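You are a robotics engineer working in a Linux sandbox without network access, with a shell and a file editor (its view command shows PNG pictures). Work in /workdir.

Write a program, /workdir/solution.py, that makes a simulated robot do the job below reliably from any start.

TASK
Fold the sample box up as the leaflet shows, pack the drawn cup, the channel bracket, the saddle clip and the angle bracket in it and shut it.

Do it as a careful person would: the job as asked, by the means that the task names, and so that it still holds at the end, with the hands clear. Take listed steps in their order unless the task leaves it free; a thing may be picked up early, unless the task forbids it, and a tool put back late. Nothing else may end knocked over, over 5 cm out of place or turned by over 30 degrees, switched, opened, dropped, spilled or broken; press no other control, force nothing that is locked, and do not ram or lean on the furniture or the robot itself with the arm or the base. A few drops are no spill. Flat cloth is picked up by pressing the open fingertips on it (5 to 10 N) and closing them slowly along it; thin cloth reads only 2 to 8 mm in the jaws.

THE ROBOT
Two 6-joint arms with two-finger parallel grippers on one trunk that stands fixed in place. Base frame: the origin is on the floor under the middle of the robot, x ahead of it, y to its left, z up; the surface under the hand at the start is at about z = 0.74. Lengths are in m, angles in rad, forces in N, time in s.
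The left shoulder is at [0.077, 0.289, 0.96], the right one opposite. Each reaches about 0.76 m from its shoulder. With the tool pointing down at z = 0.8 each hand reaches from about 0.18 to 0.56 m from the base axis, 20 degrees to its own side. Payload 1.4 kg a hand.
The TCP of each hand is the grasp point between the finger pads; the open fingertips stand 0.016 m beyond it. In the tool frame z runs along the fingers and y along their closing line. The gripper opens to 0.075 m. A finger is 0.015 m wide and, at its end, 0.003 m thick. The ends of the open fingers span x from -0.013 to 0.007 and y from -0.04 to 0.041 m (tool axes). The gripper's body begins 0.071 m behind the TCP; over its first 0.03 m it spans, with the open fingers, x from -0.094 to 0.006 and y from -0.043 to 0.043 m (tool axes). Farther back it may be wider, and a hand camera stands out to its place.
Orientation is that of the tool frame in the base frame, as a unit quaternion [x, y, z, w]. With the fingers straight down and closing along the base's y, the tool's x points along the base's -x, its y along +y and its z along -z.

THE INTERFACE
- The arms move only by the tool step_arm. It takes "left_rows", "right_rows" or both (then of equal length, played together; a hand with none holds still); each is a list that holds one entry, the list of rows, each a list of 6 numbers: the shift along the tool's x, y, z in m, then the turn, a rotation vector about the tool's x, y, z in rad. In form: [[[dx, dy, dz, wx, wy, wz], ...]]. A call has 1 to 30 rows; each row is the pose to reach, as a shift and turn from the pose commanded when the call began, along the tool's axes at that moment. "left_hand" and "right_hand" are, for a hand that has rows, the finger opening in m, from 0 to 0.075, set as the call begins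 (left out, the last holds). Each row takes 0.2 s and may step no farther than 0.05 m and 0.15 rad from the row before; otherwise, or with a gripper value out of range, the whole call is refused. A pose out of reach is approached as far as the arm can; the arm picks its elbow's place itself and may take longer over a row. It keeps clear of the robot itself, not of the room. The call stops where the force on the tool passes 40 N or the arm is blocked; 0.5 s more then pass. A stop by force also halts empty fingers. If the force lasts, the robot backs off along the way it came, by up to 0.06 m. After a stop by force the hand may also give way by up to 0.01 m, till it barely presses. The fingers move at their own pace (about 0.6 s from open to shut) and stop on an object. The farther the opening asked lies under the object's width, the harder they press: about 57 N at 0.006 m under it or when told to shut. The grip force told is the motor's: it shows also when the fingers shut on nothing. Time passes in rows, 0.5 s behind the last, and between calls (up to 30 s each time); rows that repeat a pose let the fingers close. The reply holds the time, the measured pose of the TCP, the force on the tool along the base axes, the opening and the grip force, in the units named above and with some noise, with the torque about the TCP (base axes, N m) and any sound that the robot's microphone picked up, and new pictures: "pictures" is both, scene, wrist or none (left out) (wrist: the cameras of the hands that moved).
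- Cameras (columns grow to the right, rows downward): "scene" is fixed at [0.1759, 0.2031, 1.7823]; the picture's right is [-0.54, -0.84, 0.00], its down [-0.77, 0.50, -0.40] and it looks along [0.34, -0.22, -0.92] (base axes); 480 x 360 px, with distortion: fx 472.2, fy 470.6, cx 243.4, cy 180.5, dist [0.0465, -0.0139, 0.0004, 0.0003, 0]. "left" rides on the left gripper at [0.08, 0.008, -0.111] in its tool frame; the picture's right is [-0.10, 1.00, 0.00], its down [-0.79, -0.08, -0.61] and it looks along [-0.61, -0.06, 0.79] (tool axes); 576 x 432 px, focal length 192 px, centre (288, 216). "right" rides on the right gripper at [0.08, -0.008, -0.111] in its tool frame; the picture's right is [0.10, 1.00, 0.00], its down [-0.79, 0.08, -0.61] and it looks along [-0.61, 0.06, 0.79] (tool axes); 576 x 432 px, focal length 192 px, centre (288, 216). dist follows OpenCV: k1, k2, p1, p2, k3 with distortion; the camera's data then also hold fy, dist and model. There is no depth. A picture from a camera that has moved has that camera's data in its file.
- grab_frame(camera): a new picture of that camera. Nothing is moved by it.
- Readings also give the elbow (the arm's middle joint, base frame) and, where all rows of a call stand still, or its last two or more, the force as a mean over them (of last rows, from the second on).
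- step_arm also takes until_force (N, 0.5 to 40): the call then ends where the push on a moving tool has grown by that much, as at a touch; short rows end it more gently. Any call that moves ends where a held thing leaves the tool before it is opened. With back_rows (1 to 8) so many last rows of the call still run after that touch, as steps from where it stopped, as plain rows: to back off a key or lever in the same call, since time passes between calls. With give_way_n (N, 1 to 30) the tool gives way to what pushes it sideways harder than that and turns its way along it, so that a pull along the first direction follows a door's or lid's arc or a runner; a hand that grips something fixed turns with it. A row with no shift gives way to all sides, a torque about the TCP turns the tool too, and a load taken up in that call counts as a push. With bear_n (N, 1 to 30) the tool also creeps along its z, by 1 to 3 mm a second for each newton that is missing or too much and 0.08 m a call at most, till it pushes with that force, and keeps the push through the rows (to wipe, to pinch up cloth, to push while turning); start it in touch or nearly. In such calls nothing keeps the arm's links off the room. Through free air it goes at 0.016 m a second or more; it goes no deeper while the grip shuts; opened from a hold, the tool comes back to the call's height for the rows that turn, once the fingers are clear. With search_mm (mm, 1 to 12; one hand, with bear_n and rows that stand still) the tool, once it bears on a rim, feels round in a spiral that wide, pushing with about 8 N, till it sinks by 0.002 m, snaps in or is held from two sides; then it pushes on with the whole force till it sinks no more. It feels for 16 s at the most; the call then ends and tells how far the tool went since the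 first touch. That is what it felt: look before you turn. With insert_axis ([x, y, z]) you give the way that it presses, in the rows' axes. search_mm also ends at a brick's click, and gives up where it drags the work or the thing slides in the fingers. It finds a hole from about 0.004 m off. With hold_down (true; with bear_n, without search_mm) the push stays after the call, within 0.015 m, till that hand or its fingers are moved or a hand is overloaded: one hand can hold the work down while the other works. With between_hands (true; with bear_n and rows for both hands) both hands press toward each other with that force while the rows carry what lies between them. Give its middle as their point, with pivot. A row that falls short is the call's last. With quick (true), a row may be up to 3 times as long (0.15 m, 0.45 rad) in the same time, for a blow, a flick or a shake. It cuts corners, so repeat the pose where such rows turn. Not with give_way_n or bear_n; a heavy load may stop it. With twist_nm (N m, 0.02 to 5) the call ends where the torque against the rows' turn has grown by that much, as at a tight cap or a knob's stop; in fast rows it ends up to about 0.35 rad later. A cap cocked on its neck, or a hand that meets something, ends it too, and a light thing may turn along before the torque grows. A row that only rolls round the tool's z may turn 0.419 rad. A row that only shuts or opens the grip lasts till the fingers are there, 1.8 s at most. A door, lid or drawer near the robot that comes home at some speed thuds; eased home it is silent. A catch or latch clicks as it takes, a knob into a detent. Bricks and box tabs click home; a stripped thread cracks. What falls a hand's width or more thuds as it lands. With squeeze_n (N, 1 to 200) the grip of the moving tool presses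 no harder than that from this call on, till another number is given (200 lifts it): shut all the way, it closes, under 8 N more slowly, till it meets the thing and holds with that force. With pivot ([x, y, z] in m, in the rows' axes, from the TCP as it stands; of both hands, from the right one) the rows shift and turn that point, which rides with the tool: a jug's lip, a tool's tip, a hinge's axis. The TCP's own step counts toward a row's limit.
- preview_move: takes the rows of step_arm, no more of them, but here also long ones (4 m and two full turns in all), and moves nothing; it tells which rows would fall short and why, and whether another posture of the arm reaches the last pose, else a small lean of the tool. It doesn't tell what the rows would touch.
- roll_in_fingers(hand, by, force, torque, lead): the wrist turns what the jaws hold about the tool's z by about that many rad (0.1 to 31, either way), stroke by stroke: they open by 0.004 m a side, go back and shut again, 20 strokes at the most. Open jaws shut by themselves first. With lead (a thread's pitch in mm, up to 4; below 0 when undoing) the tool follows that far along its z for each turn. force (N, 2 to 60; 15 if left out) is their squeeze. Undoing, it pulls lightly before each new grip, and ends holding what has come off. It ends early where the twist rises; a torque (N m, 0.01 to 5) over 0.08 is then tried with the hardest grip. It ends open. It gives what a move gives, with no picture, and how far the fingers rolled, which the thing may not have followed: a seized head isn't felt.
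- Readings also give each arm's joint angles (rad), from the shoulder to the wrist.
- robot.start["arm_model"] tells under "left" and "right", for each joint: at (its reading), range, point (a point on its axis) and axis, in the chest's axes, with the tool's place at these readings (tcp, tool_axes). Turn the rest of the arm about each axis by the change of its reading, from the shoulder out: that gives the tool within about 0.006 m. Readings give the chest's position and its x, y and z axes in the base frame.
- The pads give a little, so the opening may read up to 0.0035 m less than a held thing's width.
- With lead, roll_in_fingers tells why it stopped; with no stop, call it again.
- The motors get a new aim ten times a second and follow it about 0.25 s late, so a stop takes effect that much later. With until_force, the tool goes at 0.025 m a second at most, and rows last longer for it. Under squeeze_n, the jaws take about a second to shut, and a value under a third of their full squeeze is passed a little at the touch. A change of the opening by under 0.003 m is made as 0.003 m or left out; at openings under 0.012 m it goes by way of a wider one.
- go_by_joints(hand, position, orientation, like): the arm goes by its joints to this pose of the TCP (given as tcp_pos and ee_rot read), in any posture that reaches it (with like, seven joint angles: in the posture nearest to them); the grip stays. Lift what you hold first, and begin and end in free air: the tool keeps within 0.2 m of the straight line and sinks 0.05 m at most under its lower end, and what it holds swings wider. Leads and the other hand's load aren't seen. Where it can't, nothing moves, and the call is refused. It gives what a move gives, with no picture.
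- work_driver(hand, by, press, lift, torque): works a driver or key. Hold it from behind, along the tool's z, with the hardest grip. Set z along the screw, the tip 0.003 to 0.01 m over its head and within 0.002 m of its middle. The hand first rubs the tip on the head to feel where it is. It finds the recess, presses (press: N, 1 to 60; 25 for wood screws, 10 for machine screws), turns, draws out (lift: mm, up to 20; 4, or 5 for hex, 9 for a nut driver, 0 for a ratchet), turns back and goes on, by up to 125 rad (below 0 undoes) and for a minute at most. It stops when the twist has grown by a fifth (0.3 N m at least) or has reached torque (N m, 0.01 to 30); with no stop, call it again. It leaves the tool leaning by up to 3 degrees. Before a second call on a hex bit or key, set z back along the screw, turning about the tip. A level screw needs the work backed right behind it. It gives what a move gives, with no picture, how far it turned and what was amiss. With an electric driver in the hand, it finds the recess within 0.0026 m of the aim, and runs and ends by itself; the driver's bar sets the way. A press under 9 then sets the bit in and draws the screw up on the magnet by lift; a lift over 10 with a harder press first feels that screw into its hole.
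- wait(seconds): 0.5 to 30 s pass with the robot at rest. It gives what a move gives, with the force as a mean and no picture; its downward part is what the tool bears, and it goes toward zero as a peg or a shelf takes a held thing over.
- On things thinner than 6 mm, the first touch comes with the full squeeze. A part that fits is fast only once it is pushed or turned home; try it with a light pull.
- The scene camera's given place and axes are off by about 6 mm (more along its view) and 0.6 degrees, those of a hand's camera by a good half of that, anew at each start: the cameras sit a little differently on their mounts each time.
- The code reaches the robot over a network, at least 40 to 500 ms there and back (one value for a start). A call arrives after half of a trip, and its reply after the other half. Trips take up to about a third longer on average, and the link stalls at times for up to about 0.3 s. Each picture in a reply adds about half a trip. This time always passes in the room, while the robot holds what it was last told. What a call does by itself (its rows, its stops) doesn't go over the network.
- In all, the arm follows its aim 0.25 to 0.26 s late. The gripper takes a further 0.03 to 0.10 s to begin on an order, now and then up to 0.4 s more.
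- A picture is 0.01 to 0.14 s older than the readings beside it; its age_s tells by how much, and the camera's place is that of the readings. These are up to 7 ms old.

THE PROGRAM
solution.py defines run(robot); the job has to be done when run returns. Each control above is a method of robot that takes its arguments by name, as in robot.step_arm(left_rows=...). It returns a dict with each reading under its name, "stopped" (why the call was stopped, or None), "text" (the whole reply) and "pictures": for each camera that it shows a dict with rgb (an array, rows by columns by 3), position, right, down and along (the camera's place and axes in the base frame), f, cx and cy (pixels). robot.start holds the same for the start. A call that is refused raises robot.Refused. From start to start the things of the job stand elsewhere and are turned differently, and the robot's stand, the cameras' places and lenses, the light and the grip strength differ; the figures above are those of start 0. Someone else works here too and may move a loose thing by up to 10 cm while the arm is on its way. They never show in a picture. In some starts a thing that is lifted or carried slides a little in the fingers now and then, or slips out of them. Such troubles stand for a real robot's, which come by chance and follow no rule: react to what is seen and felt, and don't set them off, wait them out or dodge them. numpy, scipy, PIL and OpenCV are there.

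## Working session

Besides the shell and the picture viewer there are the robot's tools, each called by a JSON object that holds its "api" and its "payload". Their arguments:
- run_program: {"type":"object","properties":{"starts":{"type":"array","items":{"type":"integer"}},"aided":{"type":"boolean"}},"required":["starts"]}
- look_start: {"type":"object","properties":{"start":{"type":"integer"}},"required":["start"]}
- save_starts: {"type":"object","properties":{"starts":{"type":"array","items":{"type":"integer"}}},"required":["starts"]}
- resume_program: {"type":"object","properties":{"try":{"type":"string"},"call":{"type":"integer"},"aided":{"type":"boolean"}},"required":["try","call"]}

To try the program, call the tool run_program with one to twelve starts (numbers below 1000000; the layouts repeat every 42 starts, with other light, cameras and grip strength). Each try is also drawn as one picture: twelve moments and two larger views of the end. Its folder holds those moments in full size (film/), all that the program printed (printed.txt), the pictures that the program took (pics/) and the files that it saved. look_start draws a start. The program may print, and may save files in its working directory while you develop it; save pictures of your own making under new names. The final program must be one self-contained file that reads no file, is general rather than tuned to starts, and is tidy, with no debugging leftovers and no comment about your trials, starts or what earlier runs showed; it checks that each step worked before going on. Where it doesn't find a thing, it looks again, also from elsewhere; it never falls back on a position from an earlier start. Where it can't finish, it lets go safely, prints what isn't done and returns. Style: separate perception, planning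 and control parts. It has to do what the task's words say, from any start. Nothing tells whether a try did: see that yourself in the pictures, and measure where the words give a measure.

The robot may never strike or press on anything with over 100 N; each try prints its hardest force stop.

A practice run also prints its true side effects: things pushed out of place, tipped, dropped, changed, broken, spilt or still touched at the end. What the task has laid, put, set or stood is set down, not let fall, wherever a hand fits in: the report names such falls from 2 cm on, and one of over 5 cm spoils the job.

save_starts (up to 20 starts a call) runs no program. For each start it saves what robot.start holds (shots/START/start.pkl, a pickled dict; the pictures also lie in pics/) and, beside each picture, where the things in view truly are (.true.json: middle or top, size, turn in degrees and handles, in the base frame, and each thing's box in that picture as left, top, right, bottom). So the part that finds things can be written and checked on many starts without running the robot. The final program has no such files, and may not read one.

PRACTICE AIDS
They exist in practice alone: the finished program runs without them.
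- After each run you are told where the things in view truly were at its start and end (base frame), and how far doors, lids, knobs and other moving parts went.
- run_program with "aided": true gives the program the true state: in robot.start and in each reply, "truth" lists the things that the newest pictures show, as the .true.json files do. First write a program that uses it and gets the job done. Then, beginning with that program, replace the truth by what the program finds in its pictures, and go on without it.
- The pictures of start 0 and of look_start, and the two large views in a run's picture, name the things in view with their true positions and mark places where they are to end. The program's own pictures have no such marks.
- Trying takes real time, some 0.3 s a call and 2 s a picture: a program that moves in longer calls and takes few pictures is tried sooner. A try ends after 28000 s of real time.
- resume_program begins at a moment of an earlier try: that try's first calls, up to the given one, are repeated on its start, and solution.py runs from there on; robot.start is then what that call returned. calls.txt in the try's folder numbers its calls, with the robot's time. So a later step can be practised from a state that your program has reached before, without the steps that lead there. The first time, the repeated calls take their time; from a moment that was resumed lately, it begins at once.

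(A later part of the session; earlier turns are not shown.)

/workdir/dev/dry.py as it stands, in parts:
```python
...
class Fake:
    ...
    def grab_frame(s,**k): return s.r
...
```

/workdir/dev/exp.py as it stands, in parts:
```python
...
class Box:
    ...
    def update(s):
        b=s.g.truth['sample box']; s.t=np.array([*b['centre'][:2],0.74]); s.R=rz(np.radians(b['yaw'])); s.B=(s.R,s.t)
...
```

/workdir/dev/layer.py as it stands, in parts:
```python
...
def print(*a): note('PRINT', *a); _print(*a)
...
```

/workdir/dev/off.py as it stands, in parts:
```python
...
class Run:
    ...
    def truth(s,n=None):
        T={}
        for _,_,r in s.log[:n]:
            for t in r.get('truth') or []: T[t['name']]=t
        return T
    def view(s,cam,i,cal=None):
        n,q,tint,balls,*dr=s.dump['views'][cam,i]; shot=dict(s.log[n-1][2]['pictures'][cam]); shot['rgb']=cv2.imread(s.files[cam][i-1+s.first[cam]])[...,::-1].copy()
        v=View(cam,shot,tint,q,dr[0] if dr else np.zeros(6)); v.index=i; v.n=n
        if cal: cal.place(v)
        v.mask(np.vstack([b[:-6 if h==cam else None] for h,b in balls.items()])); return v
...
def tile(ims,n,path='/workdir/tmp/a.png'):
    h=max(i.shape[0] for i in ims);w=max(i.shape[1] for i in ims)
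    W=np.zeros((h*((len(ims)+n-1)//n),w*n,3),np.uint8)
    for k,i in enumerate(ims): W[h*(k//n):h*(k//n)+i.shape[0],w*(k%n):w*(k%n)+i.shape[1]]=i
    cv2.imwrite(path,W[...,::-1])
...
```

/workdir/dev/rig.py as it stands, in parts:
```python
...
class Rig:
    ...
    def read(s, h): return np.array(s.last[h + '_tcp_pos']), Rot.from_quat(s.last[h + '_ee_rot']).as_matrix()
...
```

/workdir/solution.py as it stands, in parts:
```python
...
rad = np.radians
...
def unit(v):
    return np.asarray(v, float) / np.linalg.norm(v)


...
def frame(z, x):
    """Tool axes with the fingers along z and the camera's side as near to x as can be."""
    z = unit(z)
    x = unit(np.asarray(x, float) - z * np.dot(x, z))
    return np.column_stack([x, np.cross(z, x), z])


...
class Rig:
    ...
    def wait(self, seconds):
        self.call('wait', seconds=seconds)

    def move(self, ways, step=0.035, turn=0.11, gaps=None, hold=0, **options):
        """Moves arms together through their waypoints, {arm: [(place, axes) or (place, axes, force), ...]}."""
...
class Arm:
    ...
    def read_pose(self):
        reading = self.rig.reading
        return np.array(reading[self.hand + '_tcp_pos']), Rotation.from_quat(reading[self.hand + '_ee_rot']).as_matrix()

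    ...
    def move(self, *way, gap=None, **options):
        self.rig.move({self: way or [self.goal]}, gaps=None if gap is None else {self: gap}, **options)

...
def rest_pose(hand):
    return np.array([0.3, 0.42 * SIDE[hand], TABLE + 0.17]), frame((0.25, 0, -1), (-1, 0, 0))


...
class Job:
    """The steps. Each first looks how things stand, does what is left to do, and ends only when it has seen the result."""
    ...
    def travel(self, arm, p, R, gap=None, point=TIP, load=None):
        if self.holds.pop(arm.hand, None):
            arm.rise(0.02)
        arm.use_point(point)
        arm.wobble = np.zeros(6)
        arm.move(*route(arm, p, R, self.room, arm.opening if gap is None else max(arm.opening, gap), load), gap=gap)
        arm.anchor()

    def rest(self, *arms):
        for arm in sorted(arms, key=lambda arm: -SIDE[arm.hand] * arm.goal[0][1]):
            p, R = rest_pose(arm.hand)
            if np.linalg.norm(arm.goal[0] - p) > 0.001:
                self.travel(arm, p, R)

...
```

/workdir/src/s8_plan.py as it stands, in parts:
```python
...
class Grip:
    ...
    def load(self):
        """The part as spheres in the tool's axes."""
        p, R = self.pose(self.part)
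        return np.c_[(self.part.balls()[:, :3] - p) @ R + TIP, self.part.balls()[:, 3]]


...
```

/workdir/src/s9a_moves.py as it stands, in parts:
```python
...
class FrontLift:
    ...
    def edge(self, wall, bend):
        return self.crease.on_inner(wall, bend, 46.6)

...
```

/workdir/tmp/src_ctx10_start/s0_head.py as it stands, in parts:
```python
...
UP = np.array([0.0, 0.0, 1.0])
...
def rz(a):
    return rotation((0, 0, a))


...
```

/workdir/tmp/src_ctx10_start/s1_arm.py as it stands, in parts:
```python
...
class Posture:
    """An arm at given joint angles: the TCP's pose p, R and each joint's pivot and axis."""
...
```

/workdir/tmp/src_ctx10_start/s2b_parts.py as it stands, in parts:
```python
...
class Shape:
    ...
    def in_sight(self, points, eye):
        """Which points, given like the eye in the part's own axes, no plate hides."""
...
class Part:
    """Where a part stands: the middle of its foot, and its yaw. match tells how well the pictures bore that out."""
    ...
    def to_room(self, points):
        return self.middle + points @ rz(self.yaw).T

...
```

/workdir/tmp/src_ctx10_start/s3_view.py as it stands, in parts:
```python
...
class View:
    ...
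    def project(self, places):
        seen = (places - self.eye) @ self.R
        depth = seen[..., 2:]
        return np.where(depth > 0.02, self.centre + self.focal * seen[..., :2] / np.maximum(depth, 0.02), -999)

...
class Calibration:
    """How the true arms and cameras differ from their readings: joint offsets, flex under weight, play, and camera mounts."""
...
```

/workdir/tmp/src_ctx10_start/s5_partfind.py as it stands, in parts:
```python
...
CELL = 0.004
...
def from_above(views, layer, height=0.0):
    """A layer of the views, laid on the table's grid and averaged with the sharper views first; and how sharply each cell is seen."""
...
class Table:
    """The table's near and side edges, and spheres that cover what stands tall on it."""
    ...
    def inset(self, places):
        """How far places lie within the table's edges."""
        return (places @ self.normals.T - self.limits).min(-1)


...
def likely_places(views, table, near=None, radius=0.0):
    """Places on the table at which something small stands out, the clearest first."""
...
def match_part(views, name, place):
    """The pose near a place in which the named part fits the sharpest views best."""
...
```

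```bash
cd /workdir; cut -c1-190 runs/062_start21/notes.txt | head -24; echo; cut -c1-170 runs/062_start26/notes.txt | head -50; python3 - <<'E'
import pickle,numpy as np
L=pickle.load(open('/workdir/tmp/layouts.pkl','rb'))
for s,l in (L.items() if isinstance(L,dict) else enumerate(L)):
    o=[f"{n[:3]} {c[0]:.3f},{c[1]:.3f} d{np.hypot(c[0]-0.06,abs(c[1])-0.3):.3f}" for n,(c,y) in l['parts'].items() if np.hypot(c[0]-0.06,abs(c[1])-0.3)>0.62 or c[0]<0.25]
    if o: print(s,o)
E
```

```text
[0 t0] === 0 find the blank and the parts
[46 t107] survey mirror 1 at 318,-14,12 edge 0.156 leaflet 0.532 cha 0.87 300,-270 (3mm 0d) sad 0.83 290,416 (2mm 1d) dra 0.70 387,-316 (3mm -1d)
[46 t107] === 1 make room
[46 t107] locate angle bracket
[46 t107] search_parts
[69 t167] parts l11,l12,l13,l14,l15,r11,r12,r13,r14,r15,s3 cha 0.66 299,-271 (2mm 0d) ang 0.48 716,586 (526mm 4d) dra 0.56 385,-317 (5mm -2d) sad 0.86 290,420 (5mm 1d)
[71 t178] parts l16
[73 t182] parts l17
[76 t189] parts l18
[76 t189] search_parts
[100 t241] parts l19,l20,l21,l22,l23,r16,r17,r18,r19,r20,s4 cha 0.68 300,-271 (2mm 0d) dra 0.56 385,-316 (5mm 1d) sad 0.86 291,419 (4mm 1d)
[100 t241] search_parts
[123 t294] parts l24,l25,l26,l27,l28,r21,r22,r23,r24,r25,s5 cha 0.67 300,-271 (2mm 0d) dra 0.56 383,-327 (11mm 2d) sad 0.86 290,419 (4mm 1d)
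[123 t294] PRINT Trying to make room: the angle bracket is not to be found
[123 t294] let_go
[129 t311] locate angle bracket
[129 t311] search_parts
[152 t358] parts l29,l30,l31,l32,l33,r26,r27,r28,r29,r30,s6 cha 0.68 300,-271 (2mm 0d) dra 0.56 383,-328 (11mm 1d) sad 0.85 290,420 (5mm 1d)
[152 t358] search_parts
[175 t413] parts l34,l35,l36,l37,l38,r31,r32,r33,r34,r35,s7 cha 0.68 300,-271 (2mm 0d) dra 0.55 382,-327 (11mm -2d) sad 0.86 291,420 (5mm -1d)
[175 t413] search_parts
[198 t467] parts l39,l40,l41,l42,l43,r36,r37,r38,r39,r40,s8 cha 0.68 300,-271 (2mm 0d) dra 0.56 382,-327 (11mm -1d) sad 0.85 291,420 (5mm -1d)
[198 t467] PRINT Trying to make room: the angle bracket is not to be found
[198 t467] let_go

[0 t0] === 0 find the blank and the parts
[46 t91] survey mirror 1 at 507,-14,-3 edge 0.348 leaflet 0.788 ang 0.87 418,325 (1mm -0d) cha 0.71 574,-289 (3mm -1d) dra 0.70 763,-237 (3mm 2d) sad 0.62 651,374 (3mm -0
[46 t91] === 1 make room
[49 t109] parts l11 ang 0.83 417,327 (2mm -2d)
[49 t109] take l ang w2 tilt0
[57 t121]    took True 0.8
[58 t123] set_down l ang w2 tilt0
[66 t132] parts l12 ang 0.89 440,401 (3mm -1d)
[70 t147] parts r11 cha 0.90 575,-292 (2mm 0d)
[70 t147] take r cha w30 tilt14
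[79 t159]    took True 29.3
[80 t162] set_down r cha w30 tilt14
[87 t169] parts r12 cha 0.89 464,-418 (3mm -1d)
[91 t182] parts l13 sad 0.81 645,374 (2mm -0d)
[93 t188] parts l14 sad 0.70 645,378 (4mm -0d)
[93 t188] take l sad w24 tilt45
[102 t200]    took True 23.6
[103 t203] set_down l sad w24 tilt45
[112 t213] parts l15 ang 0.79 438,404 (7mm -2d) sad 0.85 443,497 (3mm -1d)
[115 t224] parts r13
[115 t224] locate drawn cup
[117 t227] parts r14 dra 0.80 760,-239 (6mm -2d)
[119 t232] parts r15 dra 0.47 744,-237 (22mm 2d)
[119 t232] take r dra w40 tilt49
[130 t248]    took False 64.2
[130 t248] locate drawn cup
[132 t252] parts r16 dra 0.77 776,-235 (2mm 2d)
[132 t252] PRINT Trying to make room: a part cannot be moved aside
[132 t252] let_go
[138 t263] PRINT Trying to make room: a part cannot be moved aside
[138 t263] let_go
[144 t272] cpu 37
8 ['cha 0.703,-0.278 d0.643']
11 ['sad 0.239,0.316 d0.180']
15 ['dra 0.247,-0.015 d0.341']
16 ['cha 0.759,-0.227 d0.703', 'ang 0.706,0.214 d0.652']
18 ['dra 0.653,-0.024 d0.654']
21 ['ang 0.195,0.457 d0.207']
23 ['sad 0.708,0.313 d0.648']
26 ['dra 0.750,-0.249 d0.692']
27 ['cha 0.242,-0.244 d0.190']
31 ['sad 0.249,0.302 d0.189']
41 ['cha 0.704,-0.267 d0.645']
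```

```bash
cd /workdir; cat > tmp/q.py <<'E'
exec(open('/workdir/dev/off.py').read())
r=Run('062_start21'); cal=Calibration(); cal.values[:]=r.dump['cal']; t=Table.__new__(Table); t.__dict__.update({k:v for k,v in r.dump['table'].items() if k!='__class__'})
print(t.limits,t.normals,t.inset(np.array([0.2,0.46,0.74])), t.open[int((0.2-0.1)/CELL),int((0.46+.8)/CELL)])
v=r.view('left',11,cal); vs=[r.view('left',i,cal) for i in range(11,16)]
a,sh=from_above(vs,metal,0.006); print(likely_places(vs,t))
top=np.dstack([a,t.open*0.5,sh>0.15]); ims=[v.rgb,cv2.resize((top*255).astype('uint8'),None,fx=1.9,fy=1.9)]
r=Run('062_start26'); cal=Calibration(); cal.values[:]=r.dump['cal']
for i in (13,15): ims.append(r.view('right',i,cal).rgb)
tile(ims,2)
E
python3 tmp/q.py
```

```text
[ 0.16 -0.58 -0.64] [[ 1.   -0.03  0.  ]
 [ 0.03  1.    0.  ]
 [-0.03 -1.    0.  ]] 0.027824396920667682 True
[array([0.29, 0.42, 0.74]), array([0.2 , 0.45, 0.74]), array([0.69, 0.58, 0.74]), array([ 0.6 , -0.3 ,  0.74]), array([ 0.55, -0.22,  0.74]), array([0.2 , 0.38, 0.74]), array([ 0.68, -0.29,  0.74]), array([ 0.3 , -0.26,  0.74]), array([ 0.36, -0.2 ,  0.74]), array([ 0.25, -0.16,  0.74])]
```

View /workdir/tmp/a.png

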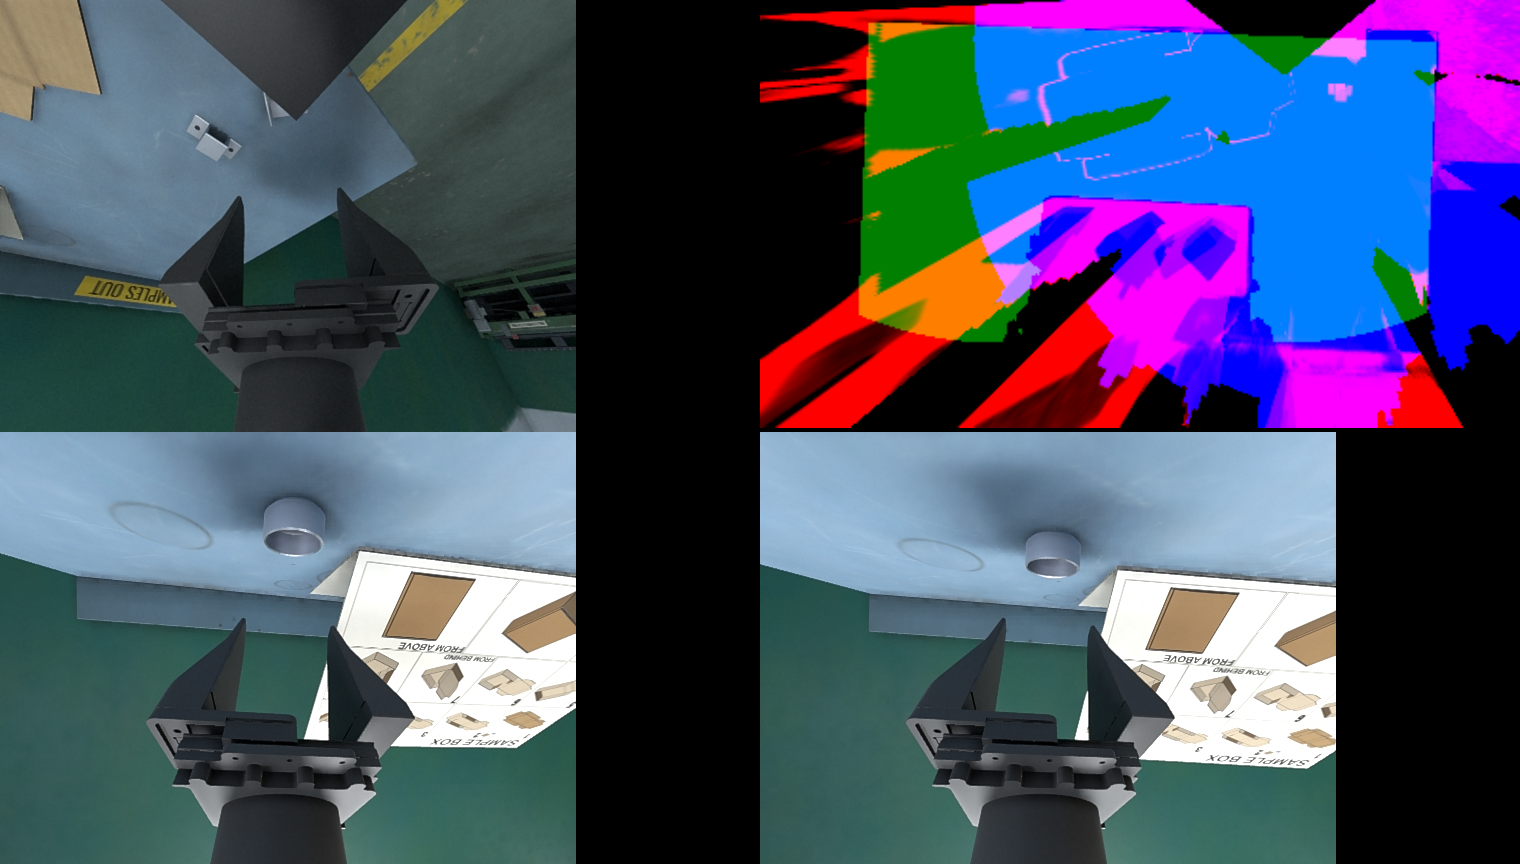

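```bash
cd /workdir; cat > tmp/q.py <<'E'
exec(open('/workdir/dev/off.py').read())
for run,cam,idx,name in (('062_start26','right',(13,14,15,16),'drawn cup'),('062_start26','left',(13,14),'saddle clip'),('062_start8','right',(13,),'channel bracket'),('062_start16','right',(11,12,13),'channel bracket'),('062_start16','left',(11,12,13),'angle bracket'),('062_start13','right',(36,),'drawn cup'),('062_start13','left',(41,),'saddle clip')):
  r=Run(run); cal=Calibration(); cal.values[:]=r.dump['cal']; c,yaw,g=r.dump['gauge']
  for i in idx:
    v=r.view(cam,i,cal); T=r.truth(v.n)[name]; true=g+rz(yaw)@((np.array(T['centre'])-c)*[1,1,0]); out=[]
    if np.linalg.norm(v.eye-true)>0.4: continue
    for dz in range(-9,10,3):
        s=(v.eye[2]-true[2]-dz/1000)/(v.eye[2]-true[2]); P=match_part([v],name,v.eye+(true-v.eye)*s); d=(P.middle-true)*1000; out.append(f'{dz}:{P.match:.2f}({d[0]:.0f},{d[1]:.0f})')
    print(run[4:],cam,i,name[:3],'eye',np.round((v.eye-true)*1000),*out)
E
python3 tmp/q.py; grep -A14 "=== 1" runs/062_start16/notes.txt | cut -c1-120
```

```text
start26 right 13 dra eye [-147.  -20.   57.] -9:0.30(13,1) -6:0.36(3,-1) -3:0.43(-6,-0) 0:0.44(-13,-1) 3:0.40(-19,-11) 6:0.33(-1,-1) 9:0.32(-14,-1)
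start26 right 15 dra eye [-148.  -10.   64.] -9:0.40(36,-4) -6:0.40(29,-3) -3:0.38(22,-3) 0:0.36(12,-2) 3:0.34(10,-2) 6:0.32(1,-2) 9:0.32(-4,-3)
start26 left 13 sad eye [-106.  -91.   88.] -9:0.77(9,10) -6:0.81(5,7) -3:0.82(1,3) 0:0.81(-2,0) 3:0.77(-5,-3) 6:0.66(-9,-6) 9:0.48(-14,-8)
start26 left 14 sad eye [-96. 109.  72.] -9:0.62(9,-10) -6:0.67(6,-5) -3:0.71(2,-1) 0:0.70(-2,3) 3:0.62(-6,8) 6:0.41(-10,13) 9:0.31(-16,16)
start8 right 13 cha eye [-154.  -45.   74.] -9:0.64(13,4) -6:0.67(7,4) -3:0.71(1,2) 0:0.70(-4,0) 3:0.62(-11,-1) 6:0.51(-17,-2) 9:0.45(-29,-4)
start16 right 12 cha eye [-166.   -8.   68.] -9:0.69(8,-0) -6:0.73(1,-0) -3:0.70(-5,0) 0:0.59(-12,0) 3:0.47(-19,1) 6:0.41(-30,3) 9:0.35(-37,3)
start16 left 13 ang eye [-128.  -48.   76.] -9:0.70(18,3) -6:0.77(13,3) -3:0.80(7,1) 0:0.79(1,-2) 3:0.76(-4,-4) 6:0.71(-9,-6) 9:0.63(-14,-7)
start13 right 36 dra eye [-81. -18. 166.] -9:0.73(6,2) -6:0.72(5,2) -3:0.69(1,1) 0:0.69(0,0) 3:0.67(-1,-0) 6:0.64(-5,-1) 9:0.65(-7,-2)
start13 left 41 sad eye [-30. -69. 161.] -9:0.79(2,7) -6:0.81(2,5) -3:0.82(1,4) 0:0.83(1,3) 3:0.81(0,2) 6:0.77(-0,0) 9:0.70(-1,-1)
[46 t101] === 1 make room
[46 t101] locate channel bracket
[48 t117] parts r11 cha 0.60 756,-226 (11mm 1d)
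[51 t126] parts l11 sad 0.75 367,240 (3mm -1d)
[51 t126] take l sad w24 tilt0
[57 t136]    took True 23.7
[58 t138] set_down l sad w24 tilt0
[67 t149] parts l12 sad 0.81 400,400 (4mm -0d)
[69 t156] parts l13 ang 0.79 709,217 (2mm 1d)
[69 t156] take l ang w2 tilt45
[79 t170]    took True 1.2
[81 t177] set_down l ang w2 tilt45
[89 t187] parts l14 sad 0.74 400,402 (5mm -0d) ang 0.67 423,501 (10mm -0d)
[92 t199] parts r12 cha 0.59 755,-221 (11mm -1d)
[92 t199] take r cha w46 tilt49
```

```bash
cd /workdir; cat > tmp/q.py <<'E'
exec(open('/workdir/dev/off.py').read())
ims=[]
for run,cam,i in (('062_start26','right',13),('062_start26','right',15),('062_start26','right',14),('062_start13','right',36)):
    r=Run(run); cal=Calibration(); cal.values[:]=r.dump['cal']; c,yaw,g=r.dump['gauge']; name='drawn cup'
    v=r.view(cam,i,cal); T=r.truth(v.n)[name]; true=g+rz(yaw)@((np.array(T['centre'])-c)*[1,1,0]); P=Part(name,true,0); sh=P.shape
    px=v.project(true+0.009*UP).astype(int); a=px-45; im=cv2.resize(v.rgb[a[1]:a[1]+90,a[0]:a[0]+90],None,fx=4,fy=4,interpolation=cv2.INTER_CUBIC)
    for x,y in (v.project(P.to_room(sh.edge[sh.in_sight(sh.edge,v.eye-true)]))-a+0.5)*4: cv2.circle(im,(int(x),int(y)),1,(255,0,0),-1)
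    ims.append(im); print(T)
tile(ims,4)
E
python3 tmp/q.py | tail -1
```

```text
{'name': 'drawn cup', 'centre': [0.437, -0.392, 0.749], 'size': [0.04, 0.04, 0.018], 'yaw': -153.0, 'tilt': 0, 'foot_top_z': [0.74, 0.758]}
```

View /workdir/tmp/a.png

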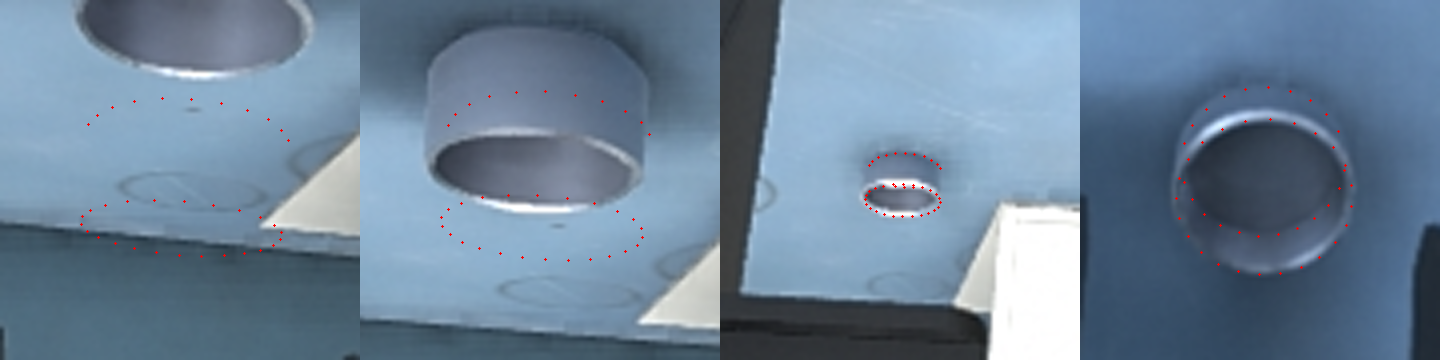

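```bash
cd /workdir; cat > tmp/q.py <<'E'
exec(open('/workdir/dev/off.py').read())
r=Run('062_start26')
for i in range(112,131):
    n,kw,rep=r.log[i]
    if 'right_tcp_pos' in rep:
        goal,point,err=rep['arms']['right']; P=Posture('right',np.delete(rep['right_joint angles'],2)+err)
        print(i+1,n,len(kw.get('right_rows',[[]])[0]),np.round(goal[0]*1000),np.round((P.p+P.R@point)*1000),np.round(np.array(rep['right_tcp_pos'])*1000),np.delete(rep['right_joint angles'],2),rep['right_ft_force'],rep['right_finger_gap'],[t['centre'] for t in rep.get('truth') or [] if 'cup' in t['name']])
    else: print(i+1,n,np.round(np.array(rep['pictures']['right']['position'])*1000),rep['pictures']['right'].get('age_s'),[t['centre'] for t in rep.get('truth') or [] if 'cup' in t['name']])
print(r.dump['cal'][12:24],r.dump['cal'][30:]*1000)
E
python3 tmp/q.py
```

```text
113 step_arm 0 [ 300. -420.  910.] [ 299. -420.  909.] [ 283. -415.  924.] [-0.5  -0.05  2.09  0.95  1.42 -0.45] [0.5, -0.7, -0.4] 0.0414 [[0.75, -0.249, 0.749]]
114 step_arm 20 [ 765. -237.  787.] [ 765. -237.  784.] [ 743. -249.  782.] [0.07 1.4  0.55 0.33 1.54 0.01] [1.1, -1.0, 0.8] 0.0642 [[0.75, -0.249, 0.749]]
115 grab_frame [ 612. -268.  794.] 0.024 [[0.75, -0.249, 0.749]]
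116 step_arm 12 [ 518. -259.  830.] [ 509. -260.  823.] [ 496. -266.  838.] [0.06 0.69 1.44 0.78 1.53 0.  ] [-4.1, -0.5, -0.7] 0.0642 [[0.75, -0.249, 0.749]]
117 grab_frame [ 395. -284.  928.] 0.034 [[0.75, -0.249, 0.749]]
118 step_arm 12 [ 762. -239.  787.] [ 767. -239.  796.] [ 746. -251.  795.] [0.08 1.36 0.58 0.3  1.62 0.06] [4.3, -0.3, 0.0] 0.0642 [[0.75, -0.249, 0.749]]
119 grab_frame [ 611. -258.  801.] 0.043 [[0.75, -0.249, 0.749]]
120 step_arm 1 [ 751. -237.  774.] [ 751. -234.  775.] [ 732. -250.  780.] [0.07 1.38 0.56 0.38 1.53 0.01] [-3.7, -0.1, 0.6] 0.0642 [[0.75, -0.249, 0.749]]
121 step_arm 1 [ 751. -237.  774.] [ 749. -239.  774.] [ 730. -254.  778.] [0.06 1.38 0.56 0.39 1.55 0.01] [-0.3, 0.1, 1.7] 0.0642 [[0.75, -0.249, 0.749]]
122 step_arm 1 [ 751. -237.  774.] [ 749. -238.  772.] [ 731. -253.  777.] [0.06 1.38 0.58 0.37 1.54 0.01] [-1.7, -0.3, 2.3] 0.0642 [[0.75, -0.249, 0.749]]
123 step_arm 1 [ 751. -237.  774.] [ 751. -240.  774.] [ 731. -251.  777.] [0.07 1.38 0.58 0.38 1.55 0.01] [1.6, -0.9, -0.2] 0.0642 [[0.75, -0.249, 0.749]]
124 step_arm 3 [ 751. -237.  748.] [ 749. -239.  746.] [ 730. -251.  750.] [0.07 1.45 0.54 0.36 1.55 0.01] [-6.7, 0.8, 1.2] 0.0642 [[0.75, -0.249, 0.749]]
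125 step_arm 1 [ 751. -237.  748.] [ 755. -235.  752.] [ 736. -247.  755.] [0.07 1.43 0.58 0.3  1.54 0.01] [7.2, 0.4, -2.3] 0.0642 [[0.75, -0.249, 0.749]]
126 step_arm 1 [ 751. -237.  748.] [ 754. -236.  748.] [ 735. -252.  753.] [0.07 1.43 0.57 0.3  1.54 0.01] [1.6, -0.6, -0.7] 0.0642 [[0.75, -0.249, 0.749]]
127 step_arm 1 [ 751. -237.  748.] [ 750. -236.  745.] [ 732. -252.  750.] [0.06 1.44 0.55 0.34 1.54 0.01] [0.1, 0.2, -1.1] 0.0642 [[0.75, -0.249, 0.749]]
128 step_arm 8 [ 751. -237.  748.] [ 749. -234.  746.] [ 730. -250.  751.] [0.07 1.44 0.56 0.34 1.53 0.02] [5.9, -0.6, -2.3] 0.0103 [[0.758, -0.245, 0.749]]
129 step_arm 3 [ 751. -237.  748.] [ 748. -236.  745.] [ 730. -251.  750.] [0.06 1.43 0.57 0.34 1.53 0.02] [0.2, 0.6, -0.5] 0.0642 [[0.759, -0.246, 0.749]]
130 step_arm 3 [ 751. -237.  788.] [ 752. -236.  789.] [ 733. -252.  793.] [0.06 1.37 0.53 0.43 1.54 0.02] [5.2, 0.3, -1.2] 0.0642 [[0.759, -0.246, 0.749]]
131 step_arm 12 [ 518. -258.  830.] [ 510. -259.  822.] [ 497. -267.  838.] [ 0.06  0.69  1.44  0.78  1.53 -0.  ] [1.1, 0.6, -1.4] 0.0642 [[0.759, -0.246, 0.749]]
[ 0.03 -0.01 -0.01 -0.05  0.04 -0.   -0.   -0.   -0.   -0.   -0.    0.  ] [ 0.   -0.66 -0.41  1.36 -4.97  0.03]
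```

```bash
cd /workdir; cat src/s*.py > solution.py; cat >> solution.py <<'E'
def run(robot):
    job=Job(robot); job.rest(*job.arms); arm=job.rig.arms['right']
    out=unit([0.69,0.06,0]); R=frame(out*np.tan(rad(49))-UP,-out)
    for k,start in enumerate((rest_pose('right'),(np.array([0.518,-0.259,0.83]),frame(0.3*out-UP,-out)))):
        job.travel(arm,*start)
        arm.move((np.array([0.755,-0.247,0.787]),R),gap=0.064)
        print('tcp',np.round(arm.read_pose()[0]*1000,1),np.round(arm.joints,3))
        for w in (0,0,0,0.5,1,2):
            if w: job.rig.wait(w)
            s=robot.grab_frame(camera='right')['pictures']['right']
            d=np.array([0.75,-0.249,0.758])-np.array(s['position']); px=288+192*(d@s['right'])/(d@s['along']),216+192*(d@s['down'])/(d@s['along'])
            print(k,w,np.round(np.array(s['position'])*1000,1),np.round(s['along'],3),np.round(px,1),s['age_s'])
E
```

```text
(no output)
```

{"api": "run_program", "payload": {"starts": [26], "aided": true}}

```text
start 26: the program ran to its end; ended at 33 s after 26 calls; force stops 0; side effects: none; picture: runs/063_start26/film.png
truly, at the start (base frame, m): sample box middle [0.497, -0.02, 0.741], turned -5.0 degrees; drawn cup middle [0.75, -0.249, 0.749], turned 161.0 degrees; sample box inside top [0.497, -0.018, 0.743], turned -5.0 degrees; channel bracket middle [0.559, -0.299, 0.749], turned -158.0 degrees; saddle clip middle [0.648, 0.365, 0.749], turned 42.0 degrees; angle bracket middle [0.416, 0.321, 0.749], turned 168.0 degrees; sample box lid flap middle [0.522, 0.286, 0.741], turned to 0.0 degrees (shut 90.0, open 0.0); sample box left lid wing middle [0.413, 0.2, 0.741], turned to 0.0 degrees (shut 90.0, open 0.0); sample box inner wall middle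 [0.484, -0.184, 0.741], turned to -0.0 degrees (shut 90.0, open 0.0); sample box lid middle [0.514, 0.188, 0.741], turned to 0.0 degrees (shut 90.0, open 0.0)
truly, at the end (base frame, m): sample box middle [0.497, -0.02, 0.741], turned -5.0 degrees; drawn cup middle [0.75, -0.249, 0.749], turned 161.0 degrees; sample box inside top [0.497, -0.018, 0.743], turned -5.0 degrees; channel bracket middle [0.559, -0.299, 0.749], turned -158.0 degrees; saddle clip middle [0.648, 0.365, 0.749], turned 42.0 degrees; angle bracket middle [0.416, 0.321, 0.749], turned 168.0 degrees; sample box right front ear middle [0.6, -0.136, 0.741], turned to -0.0 degrees (shut 90.0, open 0.0); sample box right side middle [0.609, -0.029, 0.741], turned to 0.0 degrees (shut 90.0, open 0.0); sample box inner wall middle [0.484, -0.184, 0.741], turned to -0.0 degrees (shut 90.0, open 0.0); sample box wall top middle [0.486, -0.156, 0.741], turned to -0.0 degrees (shut 90.0, open 0.0); sample box front wall middle [0.488, -0.127, 0.741], turned to -0.0 degrees (shut 90.0, open 0.0); leaflet middle [0.867, 0.021, 0.873], turned -89.0 degrees; sample box left lid wing middle [0.413, 0.2, 0.741], turned to 0.0 degrees (shut 90.0, open 0.0); sample box lid flap middle [0.522, 0.286, 0.741], turned to 0.0 degrees (shut 90.0, open 0.0); sample box right back ear middle [0.617, 0.077, 0.741], turned to 0.0 degrees (shut 90.0, open 0.0); sample box lid middle [0.514, 0.188, 0.741], turned to 0.0 degrees (shut 90.0, open 0.0)
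truly, parts that move: sample box lid flap turns from 90 (shut) to 0 (open) degrees: 0 at the start, 0 to 0 on the way, 0 at the end; sample box left lid wing turns from 90 (shut) to 0 (open) degrees: 0 at the start, 0 to 0 on the way, 0 at the end; sample box inner wall turns from 90 (shut) to 0 (open) degrees: -0 at the start, -0 to -0 on the way, -0 at the end; sample box lid turns from 90 (shut) to 0 (open) degrees: 0 at the start, 0 to 0 on the way, 0 at the end; sample box left back ear turns from 90 (shut) to 0 (open) degrees: 0 at the start, 0 to 0 on the way, 0 at the end; sample box back wall turns from 90 (shut) to 0 (open) degrees: -0 at the start, -0 to -0 on the way, -0 at the end; sample box right lid wing turns from 90 (shut) to 0 (open) degrees: 0 at the start, 0 to 0 on the way, 0 at the end; sample box left front ear turns from 90 (shut) to 0 (open) degrees: -0 at the start, -0 to -0 on the way, -0 at the end
tcp [ 745.1 -246.1  806.8] [ 0.079  1.405  0.438  0.431  1.566 -0.007]
0 0 [ 609.2 -265.1  811.3] [ 0.987  0.147 -0.062] [286.1 156.6] 0.02
0 0 [ 605.9 -265.5  798.4] [ 0.986  0.146 -0.085] [284.4 179.3] 0.029
0 0 [ 606.2 -265.4  801. ] [ 0.986  0.146 -0.082] [284.7 175.4] 0.038
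0 0.5 [ 609.1 -264.9  803.3] [ 0.987  0.146 -0.065] [285.1 167.7] 0.034
0 1 [ 609.1 -264.8  803.5] [ 0.987  0.146 -0.065] [285.  167.5] 0.045
0 2 [ 609.  -264.7  803.7] [ 0.987  0.146 -0.065] [284.8 167.2] 0.028
tcp [ 746.7 -248.8  804.3] [ 0.073  1.436  0.382  0.456  1.56  -0.009]
1 0 [ 607.  -268.4  801.9] [ 0.986  0.145 -0.081] [288.8 174.3] 0.049
1 0 [ 603.8 -268.7  793.3] [ 0.984  0.146 -0.102] [287.3 190.3] 0.037
1 0 [ 604.  -268.6  796.9] [ 0.984  0.145 -0.099] [287.7 185.2] 0.036
1 0.5 [ 611.1 -268.2  805.4] [ 0.988  0.146 -0.059] [290.2 163.6] 0.039
1 1 [ 609.6 -268.4  803.3] [ 0.987  0.145 -0.067] [289.8 168.6] 0.027
1 2 [ 609.6 -268.6  803.5] [ 0.987  0.145 -0.067] [290.1 168.4] 0.037
```

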